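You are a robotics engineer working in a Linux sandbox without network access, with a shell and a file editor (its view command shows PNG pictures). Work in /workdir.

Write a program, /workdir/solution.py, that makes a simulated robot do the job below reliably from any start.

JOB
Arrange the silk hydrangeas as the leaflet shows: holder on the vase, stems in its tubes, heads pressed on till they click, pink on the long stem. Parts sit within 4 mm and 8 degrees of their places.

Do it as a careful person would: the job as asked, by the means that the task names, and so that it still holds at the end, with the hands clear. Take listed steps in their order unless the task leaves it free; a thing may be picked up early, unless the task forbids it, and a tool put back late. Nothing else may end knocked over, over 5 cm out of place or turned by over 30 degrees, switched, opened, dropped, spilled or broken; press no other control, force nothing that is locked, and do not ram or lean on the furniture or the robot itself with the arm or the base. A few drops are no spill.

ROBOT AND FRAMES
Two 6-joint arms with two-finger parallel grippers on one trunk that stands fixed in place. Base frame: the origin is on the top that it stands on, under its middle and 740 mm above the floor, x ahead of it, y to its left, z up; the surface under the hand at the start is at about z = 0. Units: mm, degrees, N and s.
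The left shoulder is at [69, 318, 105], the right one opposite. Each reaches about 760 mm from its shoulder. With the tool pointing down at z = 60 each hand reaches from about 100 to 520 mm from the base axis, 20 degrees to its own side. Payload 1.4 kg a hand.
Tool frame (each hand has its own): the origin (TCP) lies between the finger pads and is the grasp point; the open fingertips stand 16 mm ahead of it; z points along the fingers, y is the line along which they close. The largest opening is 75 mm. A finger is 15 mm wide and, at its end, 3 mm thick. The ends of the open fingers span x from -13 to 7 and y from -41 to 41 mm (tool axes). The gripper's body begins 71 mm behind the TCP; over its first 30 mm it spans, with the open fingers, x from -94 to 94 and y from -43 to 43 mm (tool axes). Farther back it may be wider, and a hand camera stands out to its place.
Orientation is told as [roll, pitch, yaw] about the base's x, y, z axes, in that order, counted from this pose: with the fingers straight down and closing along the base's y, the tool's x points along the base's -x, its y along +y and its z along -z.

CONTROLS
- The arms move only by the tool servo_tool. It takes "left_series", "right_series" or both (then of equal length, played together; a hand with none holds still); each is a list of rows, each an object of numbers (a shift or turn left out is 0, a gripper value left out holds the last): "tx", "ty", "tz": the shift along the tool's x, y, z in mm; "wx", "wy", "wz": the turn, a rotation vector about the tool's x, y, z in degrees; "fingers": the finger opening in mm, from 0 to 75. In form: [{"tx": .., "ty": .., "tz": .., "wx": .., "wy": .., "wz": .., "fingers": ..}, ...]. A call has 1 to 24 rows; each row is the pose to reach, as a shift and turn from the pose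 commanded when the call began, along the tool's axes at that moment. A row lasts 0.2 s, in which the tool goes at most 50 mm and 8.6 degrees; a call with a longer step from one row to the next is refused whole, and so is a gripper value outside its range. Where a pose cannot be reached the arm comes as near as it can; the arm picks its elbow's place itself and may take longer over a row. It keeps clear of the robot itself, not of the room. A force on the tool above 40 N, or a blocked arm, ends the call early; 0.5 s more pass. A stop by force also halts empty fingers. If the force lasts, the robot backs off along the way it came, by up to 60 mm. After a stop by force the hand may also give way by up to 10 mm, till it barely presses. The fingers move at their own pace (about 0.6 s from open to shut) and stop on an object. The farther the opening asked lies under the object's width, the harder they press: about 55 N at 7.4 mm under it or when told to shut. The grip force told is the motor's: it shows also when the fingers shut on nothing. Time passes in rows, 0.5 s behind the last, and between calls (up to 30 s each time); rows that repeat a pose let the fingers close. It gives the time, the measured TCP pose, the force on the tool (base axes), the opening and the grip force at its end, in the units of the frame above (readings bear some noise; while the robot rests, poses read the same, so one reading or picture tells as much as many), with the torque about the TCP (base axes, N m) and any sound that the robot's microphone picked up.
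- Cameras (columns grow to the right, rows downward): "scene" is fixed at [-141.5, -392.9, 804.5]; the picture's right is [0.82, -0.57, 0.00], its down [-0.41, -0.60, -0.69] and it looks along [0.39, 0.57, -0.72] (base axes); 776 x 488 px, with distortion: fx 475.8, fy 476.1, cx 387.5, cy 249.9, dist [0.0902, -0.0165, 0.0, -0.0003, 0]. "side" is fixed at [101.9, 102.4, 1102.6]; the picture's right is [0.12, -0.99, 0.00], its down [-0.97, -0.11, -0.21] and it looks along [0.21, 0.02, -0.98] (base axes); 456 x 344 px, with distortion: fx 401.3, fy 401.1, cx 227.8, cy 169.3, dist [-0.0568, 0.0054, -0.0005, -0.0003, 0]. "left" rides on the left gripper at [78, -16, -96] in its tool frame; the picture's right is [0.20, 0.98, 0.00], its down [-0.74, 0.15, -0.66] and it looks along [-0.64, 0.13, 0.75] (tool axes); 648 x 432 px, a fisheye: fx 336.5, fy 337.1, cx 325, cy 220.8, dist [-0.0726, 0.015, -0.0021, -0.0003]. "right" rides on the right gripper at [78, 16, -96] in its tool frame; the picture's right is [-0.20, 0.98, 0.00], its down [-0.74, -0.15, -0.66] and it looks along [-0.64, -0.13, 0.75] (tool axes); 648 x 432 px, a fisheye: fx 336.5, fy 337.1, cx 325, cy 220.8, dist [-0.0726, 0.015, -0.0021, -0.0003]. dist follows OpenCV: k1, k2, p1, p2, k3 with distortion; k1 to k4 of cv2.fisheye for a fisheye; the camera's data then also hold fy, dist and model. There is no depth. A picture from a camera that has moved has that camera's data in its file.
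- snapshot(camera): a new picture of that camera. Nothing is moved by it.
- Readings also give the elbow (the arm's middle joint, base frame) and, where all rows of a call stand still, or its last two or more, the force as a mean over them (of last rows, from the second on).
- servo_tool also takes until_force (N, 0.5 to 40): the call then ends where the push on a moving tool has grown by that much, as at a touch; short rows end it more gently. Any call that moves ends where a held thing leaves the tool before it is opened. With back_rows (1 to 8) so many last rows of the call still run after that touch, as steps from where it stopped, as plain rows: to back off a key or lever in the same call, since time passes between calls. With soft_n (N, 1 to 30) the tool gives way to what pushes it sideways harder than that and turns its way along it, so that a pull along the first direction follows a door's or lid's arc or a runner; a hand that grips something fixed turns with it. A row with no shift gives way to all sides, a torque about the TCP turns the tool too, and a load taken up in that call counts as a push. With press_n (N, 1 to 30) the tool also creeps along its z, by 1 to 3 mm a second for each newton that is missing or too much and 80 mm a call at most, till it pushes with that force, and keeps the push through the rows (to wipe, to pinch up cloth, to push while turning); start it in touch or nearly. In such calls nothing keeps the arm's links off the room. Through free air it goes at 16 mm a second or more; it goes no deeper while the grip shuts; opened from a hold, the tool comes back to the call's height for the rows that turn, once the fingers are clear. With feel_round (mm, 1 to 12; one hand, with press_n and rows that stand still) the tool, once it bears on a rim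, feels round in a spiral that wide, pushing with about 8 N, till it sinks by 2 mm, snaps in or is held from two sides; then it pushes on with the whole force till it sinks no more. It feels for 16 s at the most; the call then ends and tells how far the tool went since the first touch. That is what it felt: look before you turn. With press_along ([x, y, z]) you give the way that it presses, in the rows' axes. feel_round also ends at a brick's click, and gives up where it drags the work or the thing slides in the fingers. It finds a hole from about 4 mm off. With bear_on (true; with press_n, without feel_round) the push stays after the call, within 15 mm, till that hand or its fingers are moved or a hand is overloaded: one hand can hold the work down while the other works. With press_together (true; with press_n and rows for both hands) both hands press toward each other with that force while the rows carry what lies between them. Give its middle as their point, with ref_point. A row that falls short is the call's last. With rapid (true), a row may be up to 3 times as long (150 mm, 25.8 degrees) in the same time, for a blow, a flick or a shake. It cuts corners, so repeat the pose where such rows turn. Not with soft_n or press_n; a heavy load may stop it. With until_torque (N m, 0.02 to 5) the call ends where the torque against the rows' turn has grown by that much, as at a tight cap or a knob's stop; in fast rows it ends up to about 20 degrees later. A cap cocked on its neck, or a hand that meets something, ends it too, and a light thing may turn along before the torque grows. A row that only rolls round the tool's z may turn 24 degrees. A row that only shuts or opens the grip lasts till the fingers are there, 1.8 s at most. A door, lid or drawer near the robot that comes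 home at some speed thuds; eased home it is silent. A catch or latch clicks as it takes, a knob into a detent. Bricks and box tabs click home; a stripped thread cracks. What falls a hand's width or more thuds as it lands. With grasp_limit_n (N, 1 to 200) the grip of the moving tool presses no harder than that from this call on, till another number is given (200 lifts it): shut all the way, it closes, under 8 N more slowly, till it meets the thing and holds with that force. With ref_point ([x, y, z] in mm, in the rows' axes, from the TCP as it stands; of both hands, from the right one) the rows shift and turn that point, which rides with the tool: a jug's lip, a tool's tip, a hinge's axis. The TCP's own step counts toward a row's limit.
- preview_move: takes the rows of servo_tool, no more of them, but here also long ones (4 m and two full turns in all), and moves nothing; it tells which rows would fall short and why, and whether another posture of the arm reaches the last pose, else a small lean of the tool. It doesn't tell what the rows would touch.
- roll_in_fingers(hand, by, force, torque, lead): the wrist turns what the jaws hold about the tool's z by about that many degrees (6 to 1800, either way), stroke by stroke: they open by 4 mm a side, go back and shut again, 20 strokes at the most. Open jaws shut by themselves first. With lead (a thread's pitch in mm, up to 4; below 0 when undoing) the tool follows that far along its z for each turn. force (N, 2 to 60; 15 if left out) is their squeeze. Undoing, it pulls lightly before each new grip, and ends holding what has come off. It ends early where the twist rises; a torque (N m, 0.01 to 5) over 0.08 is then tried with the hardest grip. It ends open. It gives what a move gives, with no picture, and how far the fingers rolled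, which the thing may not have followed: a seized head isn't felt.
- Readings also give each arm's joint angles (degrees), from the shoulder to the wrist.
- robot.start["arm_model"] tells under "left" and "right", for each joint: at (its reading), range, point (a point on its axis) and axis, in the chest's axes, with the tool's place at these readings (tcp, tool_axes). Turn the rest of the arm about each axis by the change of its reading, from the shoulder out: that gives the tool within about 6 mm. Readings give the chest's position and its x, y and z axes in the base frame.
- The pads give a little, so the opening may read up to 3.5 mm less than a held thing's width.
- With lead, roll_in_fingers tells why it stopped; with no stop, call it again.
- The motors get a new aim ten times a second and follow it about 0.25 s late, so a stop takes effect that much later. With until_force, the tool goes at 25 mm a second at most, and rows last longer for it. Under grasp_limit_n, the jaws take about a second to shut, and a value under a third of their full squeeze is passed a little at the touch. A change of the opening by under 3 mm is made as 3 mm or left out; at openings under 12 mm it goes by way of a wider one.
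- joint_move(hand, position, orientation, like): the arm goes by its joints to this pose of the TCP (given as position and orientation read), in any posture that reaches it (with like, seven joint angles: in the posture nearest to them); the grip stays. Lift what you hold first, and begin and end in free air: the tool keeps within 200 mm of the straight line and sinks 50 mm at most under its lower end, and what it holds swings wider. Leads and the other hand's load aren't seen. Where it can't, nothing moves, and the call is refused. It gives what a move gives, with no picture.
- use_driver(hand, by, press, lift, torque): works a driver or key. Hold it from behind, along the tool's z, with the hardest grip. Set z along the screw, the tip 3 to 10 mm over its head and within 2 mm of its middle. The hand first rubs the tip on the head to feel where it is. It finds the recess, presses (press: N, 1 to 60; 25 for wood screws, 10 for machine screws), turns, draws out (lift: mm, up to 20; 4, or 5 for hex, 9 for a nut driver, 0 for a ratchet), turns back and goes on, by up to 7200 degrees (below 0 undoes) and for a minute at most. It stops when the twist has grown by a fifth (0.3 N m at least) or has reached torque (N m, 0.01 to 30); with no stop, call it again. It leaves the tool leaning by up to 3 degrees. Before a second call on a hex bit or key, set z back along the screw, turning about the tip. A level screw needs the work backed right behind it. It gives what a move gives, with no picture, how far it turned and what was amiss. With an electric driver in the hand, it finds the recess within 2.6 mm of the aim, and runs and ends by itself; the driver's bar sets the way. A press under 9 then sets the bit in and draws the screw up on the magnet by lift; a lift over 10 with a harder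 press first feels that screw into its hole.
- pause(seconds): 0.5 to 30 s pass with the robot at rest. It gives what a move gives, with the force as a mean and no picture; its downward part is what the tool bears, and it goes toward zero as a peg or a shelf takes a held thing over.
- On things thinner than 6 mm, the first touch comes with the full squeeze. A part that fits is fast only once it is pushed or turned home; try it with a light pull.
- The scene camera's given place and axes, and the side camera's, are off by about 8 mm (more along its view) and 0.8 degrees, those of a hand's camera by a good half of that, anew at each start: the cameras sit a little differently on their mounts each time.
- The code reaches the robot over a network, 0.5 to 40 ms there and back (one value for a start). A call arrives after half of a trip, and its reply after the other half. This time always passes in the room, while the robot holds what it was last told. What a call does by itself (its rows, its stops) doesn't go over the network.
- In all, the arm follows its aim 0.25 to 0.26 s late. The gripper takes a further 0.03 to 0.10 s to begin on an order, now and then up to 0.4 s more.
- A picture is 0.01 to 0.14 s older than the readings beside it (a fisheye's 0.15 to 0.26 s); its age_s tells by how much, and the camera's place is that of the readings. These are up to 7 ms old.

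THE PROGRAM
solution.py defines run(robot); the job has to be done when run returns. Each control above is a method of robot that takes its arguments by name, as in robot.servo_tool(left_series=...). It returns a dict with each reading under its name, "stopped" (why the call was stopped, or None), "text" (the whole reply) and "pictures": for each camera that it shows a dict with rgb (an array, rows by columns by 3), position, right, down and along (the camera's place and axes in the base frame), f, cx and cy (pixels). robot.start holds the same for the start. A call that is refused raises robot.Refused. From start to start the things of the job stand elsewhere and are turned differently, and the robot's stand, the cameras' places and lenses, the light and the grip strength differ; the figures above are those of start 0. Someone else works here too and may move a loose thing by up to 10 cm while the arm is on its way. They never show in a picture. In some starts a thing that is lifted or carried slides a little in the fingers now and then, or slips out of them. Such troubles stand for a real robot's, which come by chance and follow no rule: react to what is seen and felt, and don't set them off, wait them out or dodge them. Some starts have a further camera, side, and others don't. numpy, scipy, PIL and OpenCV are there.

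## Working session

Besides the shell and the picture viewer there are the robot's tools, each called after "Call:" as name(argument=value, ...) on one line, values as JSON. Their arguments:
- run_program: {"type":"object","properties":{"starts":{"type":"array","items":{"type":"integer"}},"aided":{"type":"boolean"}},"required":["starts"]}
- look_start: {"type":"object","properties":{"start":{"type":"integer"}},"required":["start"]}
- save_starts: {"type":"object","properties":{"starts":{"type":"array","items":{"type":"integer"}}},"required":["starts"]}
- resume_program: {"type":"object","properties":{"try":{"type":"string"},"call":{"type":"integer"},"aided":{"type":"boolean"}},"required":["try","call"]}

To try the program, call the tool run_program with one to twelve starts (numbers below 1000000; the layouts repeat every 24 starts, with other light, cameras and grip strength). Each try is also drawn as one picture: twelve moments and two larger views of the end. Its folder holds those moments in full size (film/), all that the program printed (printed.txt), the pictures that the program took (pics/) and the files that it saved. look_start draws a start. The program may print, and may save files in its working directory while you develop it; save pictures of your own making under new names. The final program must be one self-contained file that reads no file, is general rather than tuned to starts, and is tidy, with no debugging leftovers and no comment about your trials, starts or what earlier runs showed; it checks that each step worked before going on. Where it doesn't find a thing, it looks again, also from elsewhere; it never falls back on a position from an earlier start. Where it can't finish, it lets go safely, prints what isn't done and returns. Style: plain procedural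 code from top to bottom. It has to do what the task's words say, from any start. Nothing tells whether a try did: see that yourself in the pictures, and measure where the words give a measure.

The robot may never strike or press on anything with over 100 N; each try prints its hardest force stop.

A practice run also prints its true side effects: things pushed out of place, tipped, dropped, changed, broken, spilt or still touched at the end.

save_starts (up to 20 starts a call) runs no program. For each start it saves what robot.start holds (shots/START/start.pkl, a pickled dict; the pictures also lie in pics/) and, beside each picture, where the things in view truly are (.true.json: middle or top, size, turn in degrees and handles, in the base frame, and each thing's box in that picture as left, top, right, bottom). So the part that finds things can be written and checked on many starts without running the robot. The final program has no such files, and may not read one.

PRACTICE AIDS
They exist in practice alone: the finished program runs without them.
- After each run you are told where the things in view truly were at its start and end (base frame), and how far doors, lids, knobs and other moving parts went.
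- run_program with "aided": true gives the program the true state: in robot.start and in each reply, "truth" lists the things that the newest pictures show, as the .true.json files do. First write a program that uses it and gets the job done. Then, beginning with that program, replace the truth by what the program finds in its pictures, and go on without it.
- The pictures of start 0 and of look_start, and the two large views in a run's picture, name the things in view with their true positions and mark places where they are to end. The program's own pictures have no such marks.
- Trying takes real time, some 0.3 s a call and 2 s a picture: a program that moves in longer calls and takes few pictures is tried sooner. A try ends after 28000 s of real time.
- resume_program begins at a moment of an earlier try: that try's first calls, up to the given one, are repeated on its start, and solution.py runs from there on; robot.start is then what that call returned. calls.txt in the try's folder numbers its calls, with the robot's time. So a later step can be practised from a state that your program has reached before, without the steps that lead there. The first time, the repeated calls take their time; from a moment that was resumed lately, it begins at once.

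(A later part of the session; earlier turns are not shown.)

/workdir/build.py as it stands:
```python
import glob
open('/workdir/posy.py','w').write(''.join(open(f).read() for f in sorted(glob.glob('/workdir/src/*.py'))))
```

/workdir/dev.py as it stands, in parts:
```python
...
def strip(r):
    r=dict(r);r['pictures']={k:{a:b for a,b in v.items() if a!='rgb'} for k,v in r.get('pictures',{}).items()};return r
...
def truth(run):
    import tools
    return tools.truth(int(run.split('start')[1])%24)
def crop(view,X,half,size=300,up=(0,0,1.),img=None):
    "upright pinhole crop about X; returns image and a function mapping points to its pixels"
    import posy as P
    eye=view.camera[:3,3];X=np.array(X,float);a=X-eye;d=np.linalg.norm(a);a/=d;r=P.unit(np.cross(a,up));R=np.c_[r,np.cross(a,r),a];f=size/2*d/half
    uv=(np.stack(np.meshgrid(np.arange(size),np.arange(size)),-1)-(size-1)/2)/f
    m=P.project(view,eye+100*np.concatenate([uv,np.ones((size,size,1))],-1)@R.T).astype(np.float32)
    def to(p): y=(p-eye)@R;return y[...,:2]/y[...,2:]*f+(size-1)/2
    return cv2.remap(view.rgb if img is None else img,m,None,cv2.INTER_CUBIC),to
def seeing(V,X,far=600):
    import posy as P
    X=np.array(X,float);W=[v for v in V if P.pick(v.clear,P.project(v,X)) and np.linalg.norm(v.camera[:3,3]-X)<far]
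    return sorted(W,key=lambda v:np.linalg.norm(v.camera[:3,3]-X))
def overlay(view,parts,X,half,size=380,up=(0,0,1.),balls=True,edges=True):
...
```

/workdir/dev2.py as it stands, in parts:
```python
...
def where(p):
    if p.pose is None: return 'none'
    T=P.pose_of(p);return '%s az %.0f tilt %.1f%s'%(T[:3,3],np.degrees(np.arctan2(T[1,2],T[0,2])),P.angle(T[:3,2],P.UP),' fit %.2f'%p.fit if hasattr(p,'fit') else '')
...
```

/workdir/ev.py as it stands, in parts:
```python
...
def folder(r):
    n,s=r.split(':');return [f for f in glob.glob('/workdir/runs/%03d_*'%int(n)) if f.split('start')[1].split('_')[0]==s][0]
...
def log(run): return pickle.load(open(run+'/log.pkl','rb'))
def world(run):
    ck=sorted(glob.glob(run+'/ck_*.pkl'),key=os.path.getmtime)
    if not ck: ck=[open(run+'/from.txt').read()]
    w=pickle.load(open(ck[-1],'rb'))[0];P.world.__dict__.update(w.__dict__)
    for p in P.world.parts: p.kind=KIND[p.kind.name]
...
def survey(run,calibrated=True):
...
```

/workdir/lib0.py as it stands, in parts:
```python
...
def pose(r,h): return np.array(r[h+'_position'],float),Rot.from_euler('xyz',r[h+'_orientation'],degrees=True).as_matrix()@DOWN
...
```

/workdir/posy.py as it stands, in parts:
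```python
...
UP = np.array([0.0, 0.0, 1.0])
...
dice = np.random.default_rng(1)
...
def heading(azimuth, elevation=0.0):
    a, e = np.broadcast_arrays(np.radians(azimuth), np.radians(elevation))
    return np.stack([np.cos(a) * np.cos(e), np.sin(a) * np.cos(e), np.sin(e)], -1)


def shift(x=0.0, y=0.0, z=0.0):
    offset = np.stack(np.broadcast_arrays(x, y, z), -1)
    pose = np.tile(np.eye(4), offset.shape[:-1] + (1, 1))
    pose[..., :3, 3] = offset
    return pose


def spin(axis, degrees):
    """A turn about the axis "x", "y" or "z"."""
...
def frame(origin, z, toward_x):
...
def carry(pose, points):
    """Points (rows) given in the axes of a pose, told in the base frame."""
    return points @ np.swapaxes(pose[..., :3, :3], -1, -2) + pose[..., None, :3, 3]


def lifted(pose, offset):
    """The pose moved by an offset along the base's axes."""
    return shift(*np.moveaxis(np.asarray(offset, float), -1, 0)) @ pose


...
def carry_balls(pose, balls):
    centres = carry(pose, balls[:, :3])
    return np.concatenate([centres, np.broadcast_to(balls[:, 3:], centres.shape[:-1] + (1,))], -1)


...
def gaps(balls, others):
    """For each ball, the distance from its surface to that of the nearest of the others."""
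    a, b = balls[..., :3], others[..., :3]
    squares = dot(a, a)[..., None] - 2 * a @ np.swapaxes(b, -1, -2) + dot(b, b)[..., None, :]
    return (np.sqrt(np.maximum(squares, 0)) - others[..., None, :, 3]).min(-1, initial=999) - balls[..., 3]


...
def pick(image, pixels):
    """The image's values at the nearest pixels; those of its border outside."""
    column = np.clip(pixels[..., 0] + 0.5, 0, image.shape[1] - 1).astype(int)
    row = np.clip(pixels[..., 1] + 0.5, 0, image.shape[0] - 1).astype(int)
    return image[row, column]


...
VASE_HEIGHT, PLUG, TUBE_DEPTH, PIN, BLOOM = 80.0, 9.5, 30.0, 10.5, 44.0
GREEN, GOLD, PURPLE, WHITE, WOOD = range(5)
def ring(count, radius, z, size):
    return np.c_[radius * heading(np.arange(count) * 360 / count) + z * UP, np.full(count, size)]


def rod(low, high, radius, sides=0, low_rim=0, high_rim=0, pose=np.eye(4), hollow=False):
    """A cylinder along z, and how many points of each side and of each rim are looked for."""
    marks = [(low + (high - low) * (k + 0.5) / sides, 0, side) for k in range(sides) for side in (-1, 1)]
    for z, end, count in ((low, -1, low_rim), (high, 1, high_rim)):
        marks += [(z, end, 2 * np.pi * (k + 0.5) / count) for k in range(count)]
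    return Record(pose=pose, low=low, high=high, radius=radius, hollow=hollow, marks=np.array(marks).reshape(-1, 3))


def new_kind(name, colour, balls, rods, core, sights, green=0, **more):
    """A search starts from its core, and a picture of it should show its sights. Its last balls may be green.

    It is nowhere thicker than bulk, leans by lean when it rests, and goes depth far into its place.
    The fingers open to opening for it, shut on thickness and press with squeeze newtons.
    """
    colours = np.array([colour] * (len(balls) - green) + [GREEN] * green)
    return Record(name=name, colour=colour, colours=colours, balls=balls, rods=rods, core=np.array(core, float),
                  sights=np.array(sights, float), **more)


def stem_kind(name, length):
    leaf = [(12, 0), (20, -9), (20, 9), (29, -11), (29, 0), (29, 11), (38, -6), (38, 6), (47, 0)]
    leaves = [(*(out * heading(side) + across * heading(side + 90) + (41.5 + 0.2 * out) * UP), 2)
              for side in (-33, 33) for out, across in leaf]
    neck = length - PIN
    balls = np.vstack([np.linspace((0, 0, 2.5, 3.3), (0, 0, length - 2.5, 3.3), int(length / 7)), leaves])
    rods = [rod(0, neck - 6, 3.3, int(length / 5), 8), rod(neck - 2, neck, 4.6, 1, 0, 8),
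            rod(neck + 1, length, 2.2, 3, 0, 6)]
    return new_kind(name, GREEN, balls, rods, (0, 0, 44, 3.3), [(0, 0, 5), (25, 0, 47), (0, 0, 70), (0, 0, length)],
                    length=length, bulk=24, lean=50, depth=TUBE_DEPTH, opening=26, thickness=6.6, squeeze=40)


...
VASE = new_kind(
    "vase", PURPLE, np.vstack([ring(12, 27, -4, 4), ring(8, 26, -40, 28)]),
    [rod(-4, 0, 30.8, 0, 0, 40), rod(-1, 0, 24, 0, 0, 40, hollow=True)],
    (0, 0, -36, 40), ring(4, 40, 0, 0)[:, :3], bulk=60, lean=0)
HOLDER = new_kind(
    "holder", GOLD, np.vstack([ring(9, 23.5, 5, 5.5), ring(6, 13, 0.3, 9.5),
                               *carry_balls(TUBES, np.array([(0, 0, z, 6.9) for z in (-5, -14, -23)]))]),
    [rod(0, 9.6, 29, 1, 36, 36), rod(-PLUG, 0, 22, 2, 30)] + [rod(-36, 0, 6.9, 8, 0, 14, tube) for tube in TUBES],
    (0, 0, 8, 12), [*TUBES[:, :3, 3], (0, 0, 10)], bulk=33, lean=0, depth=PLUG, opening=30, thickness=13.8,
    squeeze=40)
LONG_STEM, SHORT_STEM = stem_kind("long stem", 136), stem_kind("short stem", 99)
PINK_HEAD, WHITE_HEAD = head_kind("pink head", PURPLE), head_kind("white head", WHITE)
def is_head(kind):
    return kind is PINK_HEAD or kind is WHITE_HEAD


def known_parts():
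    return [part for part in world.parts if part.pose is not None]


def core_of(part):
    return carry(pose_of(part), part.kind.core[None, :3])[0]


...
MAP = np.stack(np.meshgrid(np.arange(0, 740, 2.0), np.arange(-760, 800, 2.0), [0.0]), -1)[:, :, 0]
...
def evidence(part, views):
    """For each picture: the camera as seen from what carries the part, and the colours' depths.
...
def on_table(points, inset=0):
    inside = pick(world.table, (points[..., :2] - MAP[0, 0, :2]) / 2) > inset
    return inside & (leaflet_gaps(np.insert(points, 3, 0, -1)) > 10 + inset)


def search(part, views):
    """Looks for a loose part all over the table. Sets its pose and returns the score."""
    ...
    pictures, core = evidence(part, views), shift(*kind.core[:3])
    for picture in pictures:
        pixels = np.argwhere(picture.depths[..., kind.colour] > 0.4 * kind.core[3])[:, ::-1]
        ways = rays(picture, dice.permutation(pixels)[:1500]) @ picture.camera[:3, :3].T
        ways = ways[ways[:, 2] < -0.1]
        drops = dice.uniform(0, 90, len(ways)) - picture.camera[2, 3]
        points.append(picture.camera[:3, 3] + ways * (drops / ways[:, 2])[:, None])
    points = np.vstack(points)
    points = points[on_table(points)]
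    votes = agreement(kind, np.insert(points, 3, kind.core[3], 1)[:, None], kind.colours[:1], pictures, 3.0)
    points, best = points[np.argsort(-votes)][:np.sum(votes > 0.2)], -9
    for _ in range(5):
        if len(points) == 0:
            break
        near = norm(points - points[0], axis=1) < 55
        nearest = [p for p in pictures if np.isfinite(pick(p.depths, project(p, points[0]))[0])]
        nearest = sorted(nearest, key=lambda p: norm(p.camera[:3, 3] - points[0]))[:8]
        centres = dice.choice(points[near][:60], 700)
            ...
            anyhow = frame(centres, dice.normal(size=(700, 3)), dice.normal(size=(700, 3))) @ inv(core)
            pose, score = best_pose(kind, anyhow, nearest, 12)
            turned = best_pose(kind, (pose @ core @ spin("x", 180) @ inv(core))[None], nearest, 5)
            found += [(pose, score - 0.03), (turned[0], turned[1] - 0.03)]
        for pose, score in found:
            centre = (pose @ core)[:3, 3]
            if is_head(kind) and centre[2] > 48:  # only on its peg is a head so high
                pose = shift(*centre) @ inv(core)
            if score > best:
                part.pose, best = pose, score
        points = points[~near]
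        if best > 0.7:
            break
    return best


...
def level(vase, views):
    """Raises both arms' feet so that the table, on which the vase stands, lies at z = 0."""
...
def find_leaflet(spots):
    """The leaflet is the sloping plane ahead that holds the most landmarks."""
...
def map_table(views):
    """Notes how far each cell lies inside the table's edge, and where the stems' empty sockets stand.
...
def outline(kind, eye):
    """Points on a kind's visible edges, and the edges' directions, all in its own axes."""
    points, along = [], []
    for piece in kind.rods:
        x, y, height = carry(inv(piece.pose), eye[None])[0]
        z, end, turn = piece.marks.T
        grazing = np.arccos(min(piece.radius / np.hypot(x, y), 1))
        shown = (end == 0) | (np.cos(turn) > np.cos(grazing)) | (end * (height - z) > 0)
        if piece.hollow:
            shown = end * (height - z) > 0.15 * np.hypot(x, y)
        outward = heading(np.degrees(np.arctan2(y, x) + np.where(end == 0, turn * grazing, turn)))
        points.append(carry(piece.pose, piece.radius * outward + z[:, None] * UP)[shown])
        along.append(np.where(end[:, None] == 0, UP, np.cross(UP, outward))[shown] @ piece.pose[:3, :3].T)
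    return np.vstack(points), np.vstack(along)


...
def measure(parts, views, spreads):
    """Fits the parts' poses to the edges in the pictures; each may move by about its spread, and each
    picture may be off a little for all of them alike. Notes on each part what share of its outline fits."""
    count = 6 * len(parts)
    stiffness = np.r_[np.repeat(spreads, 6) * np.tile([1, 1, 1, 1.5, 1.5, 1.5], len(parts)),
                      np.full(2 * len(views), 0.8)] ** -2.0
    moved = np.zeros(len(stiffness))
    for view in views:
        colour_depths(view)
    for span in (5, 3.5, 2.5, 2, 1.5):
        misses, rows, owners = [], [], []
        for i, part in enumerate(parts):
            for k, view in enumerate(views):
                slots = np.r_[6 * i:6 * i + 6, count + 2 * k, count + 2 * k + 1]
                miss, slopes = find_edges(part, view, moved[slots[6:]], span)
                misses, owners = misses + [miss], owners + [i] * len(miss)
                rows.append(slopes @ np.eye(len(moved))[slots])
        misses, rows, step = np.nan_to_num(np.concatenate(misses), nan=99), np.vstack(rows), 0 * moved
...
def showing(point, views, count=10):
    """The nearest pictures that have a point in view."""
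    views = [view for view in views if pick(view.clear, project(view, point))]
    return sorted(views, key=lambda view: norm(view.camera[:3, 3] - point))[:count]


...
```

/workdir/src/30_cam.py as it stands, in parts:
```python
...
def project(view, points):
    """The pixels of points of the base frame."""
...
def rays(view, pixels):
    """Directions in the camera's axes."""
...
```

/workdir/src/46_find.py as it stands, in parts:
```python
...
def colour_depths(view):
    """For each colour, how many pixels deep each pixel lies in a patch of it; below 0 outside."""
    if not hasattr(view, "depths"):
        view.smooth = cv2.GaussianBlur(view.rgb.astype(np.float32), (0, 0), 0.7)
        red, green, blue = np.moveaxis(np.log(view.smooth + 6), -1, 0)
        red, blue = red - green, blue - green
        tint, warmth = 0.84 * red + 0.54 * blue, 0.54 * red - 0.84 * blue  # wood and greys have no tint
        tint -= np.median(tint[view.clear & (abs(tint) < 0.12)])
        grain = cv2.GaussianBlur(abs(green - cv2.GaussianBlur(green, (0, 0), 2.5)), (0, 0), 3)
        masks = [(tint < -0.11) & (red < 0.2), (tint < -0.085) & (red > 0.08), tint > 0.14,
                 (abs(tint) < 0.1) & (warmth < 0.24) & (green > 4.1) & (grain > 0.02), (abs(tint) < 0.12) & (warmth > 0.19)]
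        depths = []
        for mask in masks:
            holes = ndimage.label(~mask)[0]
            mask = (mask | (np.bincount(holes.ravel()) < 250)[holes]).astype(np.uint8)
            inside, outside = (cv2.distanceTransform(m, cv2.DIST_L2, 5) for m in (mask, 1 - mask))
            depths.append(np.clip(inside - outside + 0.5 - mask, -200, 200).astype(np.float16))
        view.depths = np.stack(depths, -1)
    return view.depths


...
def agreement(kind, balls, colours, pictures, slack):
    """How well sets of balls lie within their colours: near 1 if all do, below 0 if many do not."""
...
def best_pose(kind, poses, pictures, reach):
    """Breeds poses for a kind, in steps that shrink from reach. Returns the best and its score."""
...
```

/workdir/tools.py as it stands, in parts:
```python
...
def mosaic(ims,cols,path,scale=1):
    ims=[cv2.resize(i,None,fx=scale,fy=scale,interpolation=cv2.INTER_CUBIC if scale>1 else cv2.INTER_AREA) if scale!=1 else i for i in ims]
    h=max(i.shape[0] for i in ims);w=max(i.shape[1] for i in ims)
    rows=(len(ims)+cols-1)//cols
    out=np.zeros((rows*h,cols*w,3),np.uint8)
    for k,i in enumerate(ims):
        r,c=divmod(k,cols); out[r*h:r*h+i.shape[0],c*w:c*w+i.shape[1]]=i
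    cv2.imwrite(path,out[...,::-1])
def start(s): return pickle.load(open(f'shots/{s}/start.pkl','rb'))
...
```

View /workdir/tmp/a.png

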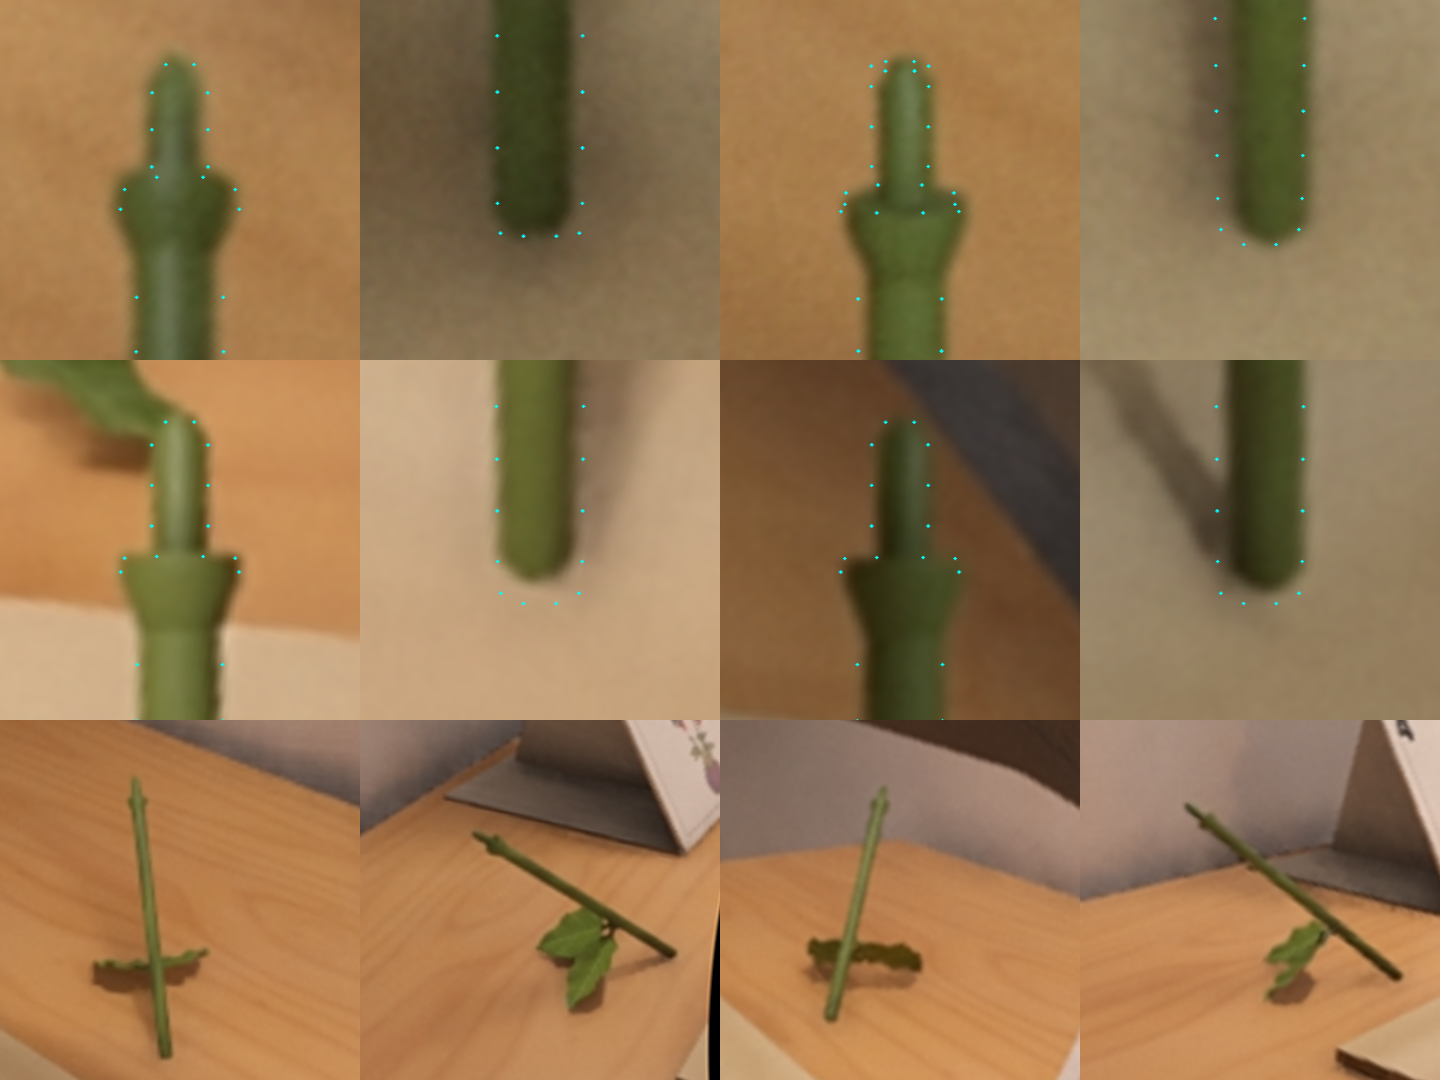

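```bash
cd /workdir && python - <<'E'
def sub(f,a,b,n=1):
    s=open('src/'+f).read();assert a in s,(f,a);open('src/'+f,'w').write(s.replace(a,b) if n==0 else s.replace(a,b,n))
sub('45_parts.py',"def new_kind(name, colour, balls, rods, core, sights, green=0, **more):","def new_kind(name, colour, balls, rods, core, sights, green=0, domes=(), **more):")
sub('45_parts.py',"sights=np.array(sights, float), **more)","sights=np.array(sights, float), domes=domes, **more)")
sub('45_parts.py',"""    balls = np.vstack([np.linspace((0, 0, 2.5, 3.3), (0, 0, length - 2.5, 3.3), int(length / 7)), leaves])
    rods = [rod(0, neck - 6, 3.3, int(length / 5), 8), rod(neck - 2, neck, 4.6, 1, 0, 8),
            rod(neck + 1, length, 2.2, 3, 0, 6)]
    return new_kind(name, GREEN, balls, rods, (0, 0, 44, 3.3), [(0, 0, 5), (25, 0, 47), (0, 0, 70), (0, 0, length)],
""","""    balls = np.vstack([np.linspace((0, 0, 3, 3), (0, 0, neck - 2, 3), int(neck / 7)), (0, 0, length - 2.1, 2.1), leaves])
    rods = [rod(2, neck - 6, 3, int(length / 5)), rod(neck - 1.5, neck, 4.7, 1, 0, 10), rod(neck + 1, length - 2, 2.1, 3)]
    return new_kind(name, GREEN, balls, rods, (0, 0, 44, 3), [(0, 0, 5), (25, 0, 47), (0, 0, 70), (0, 0, length)],
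                    domes=[(3, -3), (length - 2.1, 2.1)],
""")
sub('45_parts.py','thickness=6.6','thickness=6')
sub('45_parts.py','stem_kind("long stem", 136), stem_kind("short stem", 99)','stem_kind("long stem", 135), stem_kind("short stem", 98)')
sub('45_parts.py',"np.vstack([ring(12, 27, -4, 4), ring(8, 26, -40, 28)]),","np.vstack([ring(8, 22, -7, 5), ring(10, 30, -24, 12), ring(14, 38, -41, 13), (0, 0, -40, 30)]),")
sub('45_parts.py',"(0, 0, -36, 40), ring(4, 40, 0, 0)[:, :3], bulk=60","(0, 0, -36, 30), ring(4, 50, -20, 0)[:, :3], bulk=60")
sub('46_find.py',"""    return np.vstack(points), np.vstack(along)
""","""    for z, radius in kind.domes:
        facing = frame(z * UP, eye - z * UP, radius * UP)
        points.append(carry(facing, abs(radius) * heading([-45, -15, 15, 45])))
        along.append(heading([45, 75, 105, 135]) @ facing[:3, :3].T)
    return np.vstack(points), np.vstack(along)
""")
sub('46_find.py',"for span in (5, 3.5, 2.5, 2, 1.5):","for span in (8, 5, 3.5, 2.5, 2, 1.5):")
sub('46_find.py',"""    points = points[on_table(points)]
""","""    twins = np.array([(*core_of(p), 15) for p in known_parts() if p is not part]).reshape(-1, 4)
    points = points[on_table(points) & (gaps(np.insert(points, 3, 0, 1), twins) > 0)]
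""")
sub('46_find.py',"            if score > best:\n","            if score > best and gaps(np.array([(*centre, 0)]), twins) > 0:\n")
E
python build.py; cat > t17.py <<'E'
"offline search on surveys"
import ev,dev,tools,sys,cv2,glob,numpy as np,posy as P,time
from posy import *
def check(run,verbose=False):
    s=int(run.split('start')[1].split('_')[0]);V,spots=ev.survey(run);find_leaflet(spots);map_table(V);T=tools.truth(s%24);out=[];t0=time.time()
    names={'vase':'posy','holder':'stem holder','pink head':'hydr','white head':'hydr','short stem':'flower'}
    for kind in (VASE,HOLDER,PINK_HEAD,WHITE_HEAD,WHITE_HEAD,SHORT_STEM,SHORT_STEM,SHORT_STEM):
        p=Record(kind=kind,pose=None,arm=None);world.parts.append(p);sc=search(p,V)
        if p.pose is None: out.append('NONE');continue
        if kind is VASE: measure([p],showing(p.pose[:3,3],V),[3]);level(p,V)
        c=core_of(p)
        d=min([norm(np.array(t['centre'])[:2]-c[:2]) for t in T if names[kind.name] in t['name']]+[999])
        out.append('%.2f/%2.0f%s'%(sc,d,'!' if d>35 else ' '))
    print(run[-12:],' '.join(out),'%.0fs'%(time.time()-t0),flush=True)
if __name__=='__main__':
    for a in sys.argv[1:]:
        for run in sorted(glob.glob('/workdir/runs/'+a)): check(run)
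E
(python t17.py '011_*' '008_*' > tmp/o1 2>&1 &); python t17.py '009_*' > tmp/o2 2>&1; cat tmp/o1 tmp/o2
```

```text
s/011_start0 0.83/12  0.62/ 9  0.67/10  0.72/11  0.68/12  0.84/ 9  0.81/36! 0.84/20  13s
s/011_start1 0.84/11  0.54/ 5  0.72/ 5  0.71/ 8  0.54/ 3  0.82/ 5  0.53/18  0.25/497! 13s
s/011_start2 0.78/17  0.61/18  0.69/19  0.66/19  0.61/17  0.86/41! 0.78/30  0.68/27  10s
s/008_start0 0.82/12  0.60/ 9  0.67/11  0.67/ 9  0.71/10  0.84/ 9  0.77/34  0.84/20  12s
s/008_start1 0.84/11  0.54/ 5  0.71/ 3  0.73/ 7  0.56/ 4  0.82/ 4  0.55/18  0.13/41! 12s
s/008_start4 0.72/ 6  0.48/10  0.71/ 8  0.69/ 8  0.62/ 7  0.75/30  0.81/22  0.69/18  11s
/009_start10 0.78/23  0.67/12  0.71/10  0.68/12  0.58/14  0.69/28  0.66/11  0.47/11  13s
/009_start11 0.79/ 6  0.30/10  0.74/ 8  0.62/ 8  0.61/ 9  0.84/36! 0.75/18  0.28/ 8  13s
s/009_start2 0.80/17  0.61/19  0.68/19  0.66/19  0.57/17  0.87/41! 0.79/30  0.71/27  12s
s/009_start3 0.82/ 4  0.64/ 9  0.71/ 8  0.64/ 8  0.30/370! 0.74/32  0.69/18  0.65/17  14s
s/009_start5 0.85/13  0.53/ 8  0.73/ 8  0.68/12  0.52/12  0.81/16  0.75/ 4  0.55/49! 15s
s/009_start6 0.82/ 9  0.67/10  0.74/12  0.52/14  0.51/12  0.81/20  0.78/20  0.78/13  10s
s/009_start7 0.80/13  0.49/ 4  0.70/ 8  0.52/10  0.46/12  0.82/ 5  0.69/11  0.64/34  13s
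s/009_start8 0.81/ 8  0.57/ 5  0.68/ 7  0.41/ 7  0.40/466! 0.72/ 8  0.73/ 8  0.61/37! 12s
```

```bash
cd /workdir && cat > t18.py <<'E'
import ev,dev,tools,sys,cv2,numpy as np,posy as P
from posy import *
ims=[]
def show(run,X,col,half=70,n=6):
    V,spots=ev.survey(ev.folder(run));find_leaflet(spots);map_table(V);X=np.array(X,float);print(run,on_table(X[None]),pick(world.table,(X[:2]-MAP[0,0,:2])/2))
    W=dev.seeing(V,X,700)[:n]
    for v in W: ims.append(dev.crop(v,X,half,220)[0])
    for v in W:
        d=evidence(Record(arm=None),[v])[0].depths[...,col].astype(np.float32)
        m=np.where(np.isnan(d)[...,None],[0,0,160],(d>0)[...,None]*[255,255,255]).astype(np.uint8);ims.append(dev.crop(v,X,half,220,img=m)[0])
show('11:1',(545,337,35),GREEN)
show('9:3',(410,-233,56),WHITE,110);show('9:8',(476,-237,56),WHITE,110)
tools.mosaic(ims,6,'tmp/a.png')
E
python t18.py
```

```text
11:1 [ True] 130.59862173851607
9:3 [ True] 215.82400237230334
9:8 [ True] 198.3229689168655
```

View /workdir/tmp/a.png

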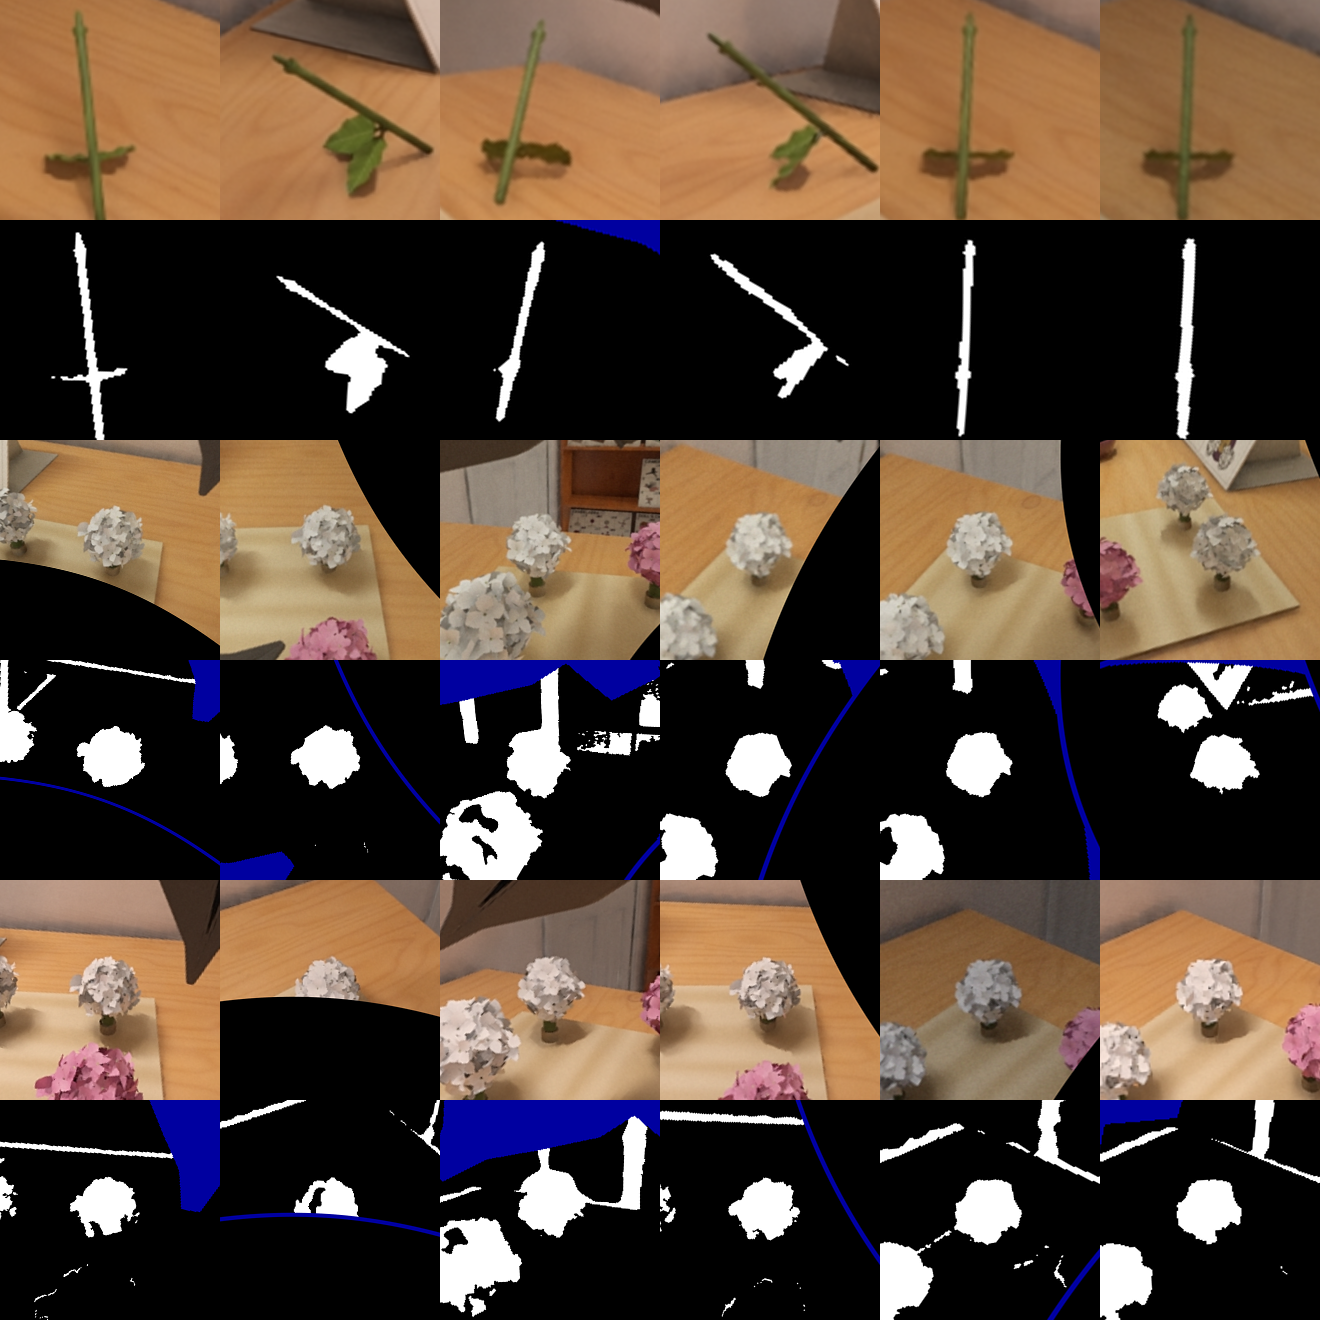

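```bash
cd /workdir && cat > t19.py <<'E'
import ev,dev,tools,sys,cv2,numpy as np,posy as P
from posy import *
ims=[]
def chans(v):
    sm=cv2.GaussianBlur(v.rgb.astype(np.float32),(0,0),.7);r,g,b=np.moveaxis(np.log(sm+6),-1,0);r,b=r-g,b-g
    t,w=.84*r+.54*b,.54*r-.84*b;t-=np.median(t[v.clear&(abs(t)<.12)])
    gr=cv2.GaussianBlur(abs(g-cv2.GaussianBlur(g,(0,0),2.5)),(0,0),3)
    return t,w,r,gr
def bands(x,levels):
    pal=np.array([(0,0,0),(0,0,255),(0,200,255),(0,255,0),(255,255,0),(255,128,0),(255,0,0),(255,255,255)],np.uint8);return pal[np.digitize(x,levels)]
def show(run,X,ks,half,which):
    V,spots=ev.survey(ev.folder(run));X=np.array(X,float);W=dev.seeing(V,X,700)
    for k in ks:
        v=W[k];t,w,r,gr=chans(v);ims.append(dev.crop(v,X,half,220)[0])
        L=[bands(t,[-.3,-.2,-.15,-.11,-.08,-.05,0]),bands(r,[0,.1,.2,.3,.4,.5,.6])] if which=='g' else [bands(w,[.1,.15,.2,.25,.3,.35,.4]),bands(gr,[.01,.015,.02,.025,.03,.04,.05])]
        ims.extend(dev.crop(v,X,half,220,img=m)[0] for m in L)
show('11:1',(545,337,35),(2,3),70,'g');show('11:1',(168,211,25),(0,1),70,'g');show('9:11',(209,-6,31),(0,1),70,'g')
show('9:3',(400,-109,56),(0,1),70,'w');show('9:8',(468,-112,56),(0,1),70,'w');show('9:7',(484,-162,56),(0,1),70,'w')
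tools.mosaic(ims,6,'tmp/a.png')
E
python t19.py
```

```text
(no output)
```

View /workdir/tmp/a.png

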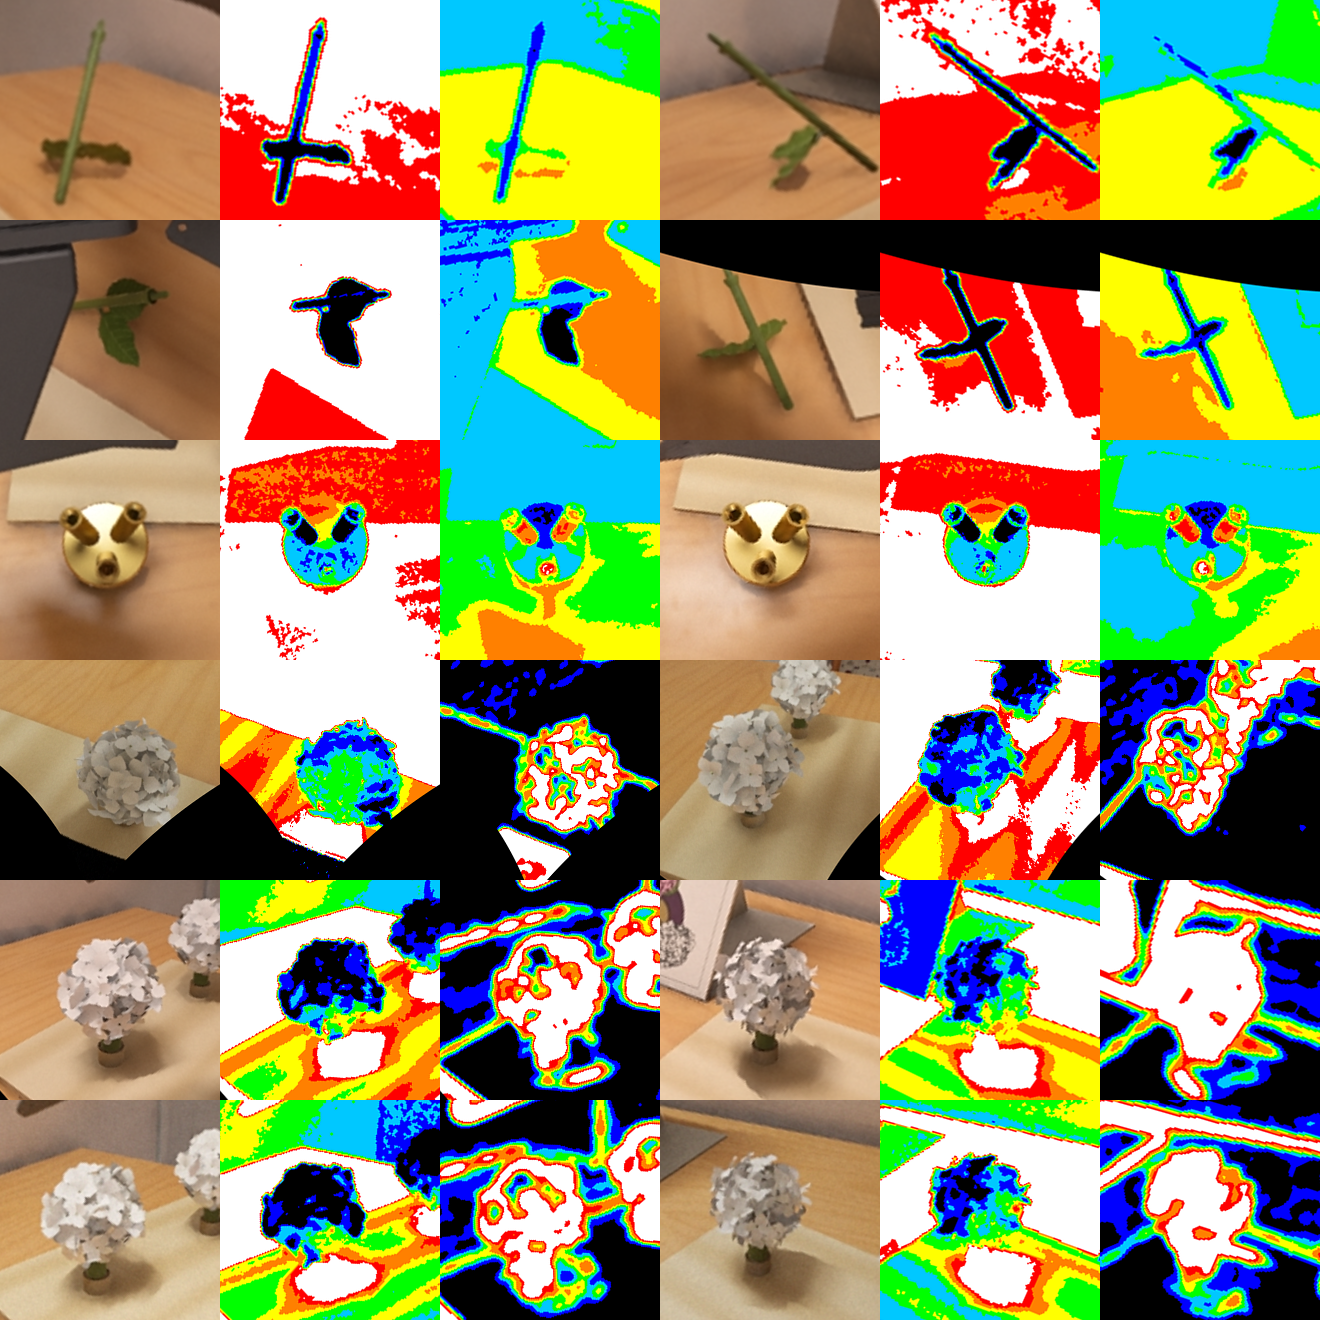

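```bash
cd /workdir && cat > ed.py <<'E'
def sub(f,a,b,n=1):
    s=open('/workdir/src/'+f).read();assert a in s,(f,a);open('/workdir/src/'+f,'w').write(s.replace(a,b) if n==0 else s.replace(a,b,n))
def swap(f,name,new):
    "replace a top-level function"
    import re
    s=open('/workdir/src/'+f).read();m=re.search(r'^def %s\(.*?(?=^\S|\Z)'%name,s,re.S|re.M) ;a=m.start()
    m2=re.compile(r'\n\n\n(?=\S|\Z)').search(s,a);b=m2.end() if m2 else len(s)
    open('/workdir/src/'+f,'w').write(s[:a]+(new.strip('\n')+'\n\n\n' if new else '')+s[b:])
E
python - <<'E'
from ed import *
sub('46_find.py',"""        masks = [(tint < -0.11) & (red < 0.2), (tint < -0.085) & (red > 0.08), tint > 0.14,
                 (abs(tint) < 0.1) & (warmth < 0.24) & (green > 4.1) & (grain > 0.02), (abs(tint) < 0.12) & (warmth > 0.19)]
        depths = []
        for mask in masks:
            holes = ndimage.label(~mask)[0]
            mask = (mask | (np.bincount(holes.ravel()) < 250)[holes]).astype(np.uint8)
""","""        masks = [(tint < -0.11) & (red < 0.14 - 0.6 * tint), (tint < -0.085) & (red > 0.08), tint > 0.14,
                 (abs(tint) < 0.11) & (warmth < 0.27) & (green > 3.9) & (grain > 0.018),
                 (abs(tint) < 0.12) & (warmth > 0.19)]
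        depths = []
        for mask, largest_hole in zip(masks, (100, 1000, 2000, 1500, 250)):
            holes = ndimage.label(~mask)[0]
            mask = (mask | (np.bincount(holes.ravel()) < largest_hole)[holes]).astype(np.uint8)
""")
swap('46_find.py','search','''
def search(part, views, place=None):
    """Looks for a loose part near a place, or else all over the table. Sets its pose and returns the score."""
    kind, points = part.kind, []
    pictures, core = evidence(part, views), shift(*kind.core[:3])
    for picture in pictures:
        pixels = np.argwhere(picture.depths[..., kind.colour] > 0.4 * kind.core[3])[:, ::-1]
        ways = rays(picture, dice.permutation(pixels)[:3000]) @ picture.camera[:3, :3].T
        ways = ways[ways[:, 2] < -0.1]
        drops = dice.uniform(0, 80, len(ways)) - picture.camera[2, 3]
        points.append(picture.camera[:3, 3] + ways * (drops / ways[:, 2])[:, None])
    points = np.insert(np.vstack(points), 3, kind.core[3], 1)
    taken = np.array([(*core_of(p), 15 - kind.core[3]) for p in known_parts() if p is not part]).reshape(-1, 4)
    points = points[on_table(points[:, :3]) & (gaps(points, taken) > 0)]
    if place is not None:
        points = points[norm(points[:, :3] - place, axis=1) < 170]
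    shown = np.array([np.isfinite(pick(p.depths, project(p, points[:, :3]))[:, 0]) for p in pictures])
    trust = np.minimum(shown.sum(0) / min(len(views), 5), 1)
    votes = agreement(kind, points[:, None], kind.colours[:1], pictures, 3.0) * trust
    order, best = np.argsort(-votes)[:np.sum(votes > 0.15)], -9
    for _ in range(7):
        if len(order) == 0 or best > 0.7:
            break
        first, near = order[0], norm(points[order] - points[order[0]], axis=1) < 60
        nearest = sorted((p for p, shows in zip(pictures, shown[:, first]) if shows),
                         key=lambda p: norm(p.camera[:3, 3] - points[first, :3]))[:8]
        centres, order = dice.choice(points[order[near][:100], :3], 900), order[~near]
        resting = lifted(spin("z", dice.uniform(0, 360, 900)) @ spin("y", kind.lean), centres) @ inv(core)
        if kind is VASE:
            resting[:, 2, 3] = VASE_HEIGHT
        found = [best_pose(kind, resting, nearest, 10)]
        if kind is not VASE and found[0][1] < 0.7:
            anyhow = frame(centres, dice.normal(size=(900, 3)), dice.normal(size=(900, 3))) @ inv(core)
            pose, score = best_pose(kind, anyhow, nearest, 12)
            turned = best_pose(kind, (pose @ core @ spin("x", 180) @ inv(core))[None], nearest, 5)
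            found += [(pose, score - 0.03), (turned[0], turned[1] - 0.03)]
        for pose, score in found:
            centre = carry_balls(pose, kind.core[None])
            if score * trust[first] > best and gaps(centre, taken) > 0:
                part.pose, best = pose, score * trust[first]
    if best > 0 and is_head(kind) and core_of(part)[2] > 48:  # only on its peg is a head so high
        part.pose = shift(*core_of(part)) @ inv(core)
    return best
''')
E
python build.py; sed -i "s/'!' if d>35/'!' if d>(52 if 'stem' in kind.name else 25)/" t17.py; (python t17.py '011_*' '008_*' > tmp/o1 2>&1 &); python t17.py '009_*' > tmp/o2 2>&1; cat tmp/o1 tmp/o2
```

```text
s/011_start0 0.83/12  0.60/ 9  0.65/10  0.75/10  0.78/11  0.84/ 9  0.84/20  0.36/26  13s
s/011_start1 0.86/11  0.54/ 6  0.74/ 4  0.75/ 7  0.74/ 6  0.83/ 4  0.74/18  0.51/43  13s
s/011_start2 0.83/17  0.61/18  0.70/19  0.77/19  0.75/20  0.86/41  0.80/30  0.70/27  8s
s/008_start0 0.83/13  0.60/10  0.68/10  0.80/10  0.77/10  0.86/36  0.84/ 9  0.84/20  11s
s/008_start1 0.83/11  0.54/ 5  0.70/ 3  0.76/ 7  0.63/ 9  0.83/ 4  0.73/17  0.51/42  13s
s/008_start4 0.74/ 6  0.47/10  0.72/ 8  0.74/ 7  0.72/ 6  0.78/30  0.81/22  0.74/17  12s
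/009_start10 0.85/23  0.67/11  0.71/10  0.74/17  0.71/12  0.69/28  0.68/10  0.63/11  18s
/009_start11 0.79/ 6  0.33/11  0.74/ 9  0.72/ 8  0.67/ 9  0.76/33  0.74/13  0.79/18  14s
s/009_start2 0.79/17  0.61/19  0.67/19  0.76/19  0.75/21  0.87/41  0.82/30  0.73/28  10s
s/009_start3 0.84/ 4  0.64/ 9  0.71/ 9  0.70/ 9  0.68/10  0.76/32  0.75/18  0.74/16  11s
s/009_start5 0.82/13  0.53/ 9  0.76/ 7  0.74/13  0.64/11  0.71/49  0.83/15  0.78/ 4  10s
s/009_start6 0.82/ 9  0.67/10  0.75/13  0.71/13  0.65/12  0.83/20  0.78/20  0.78/13  11s
s/009_start7 0.81/13  0.50/ 4  0.70/ 8  0.61/370! 0.63/12  0.81/ 6  0.78/34  0.73/11  14s
s/009_start8 0.85/ 8  0.56/ 5  0.71/ 7  0.58/ 5  0.53/11  0.74/37  0.75/ 8  0.75/ 8  15s
```

```bash
cd /workdir && python - <<'E'
import t17,ev,dev,tools
from posy import *
import posy
run=ev.folder('9:7');V,spots=ev.survey(run);find_leaflet(spots);map_table(V);ims=[]
for k in (VASE,PINK_HEAD,WHITE_HEAD,WHITE_HEAD,WHITE_HEAD):
    p=Record(kind=k,pose=None,arm=None);world.parts.append(p);sc=search(p,V);print(k.name,sc,core_of(p) if p.pose is not None else None)
    if k is WHITE_HEAD and p.pose is not None: ims+=[dev.overlay(v,[p],core_of(p),90,260) for v in dev.seeing(V,core_of(p),900)[:5]]
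print(world.leaflet);tools.mosaic(ims,5,'tmp/a.png')
E
```

```text
vase 0.8211719284978621 [342.77 218.44  39.88]
pink head 0.689906974178698 [ 347.58 -253.83   59.38]
white head 0.6293996068309906 [ 488.99 -151.6    56.71]
white head 0.5976073323993001 [515.66 206.98  23.69]
white head 0.6351915591877093 [515.53 118.21  20.93]
namespace(pose=array([[ -0.01,   0.52,  -0.86, 572.64],
       [ -1.  ,  -0.  ,   0.01, 202.89],
       [  0.  ,   0.86,   0.52, 121.14],
       [  0.  ,   0.  ,   0.  ,   1.  ]]), half_width=np.float64(228.7156852130598), top=272)
```

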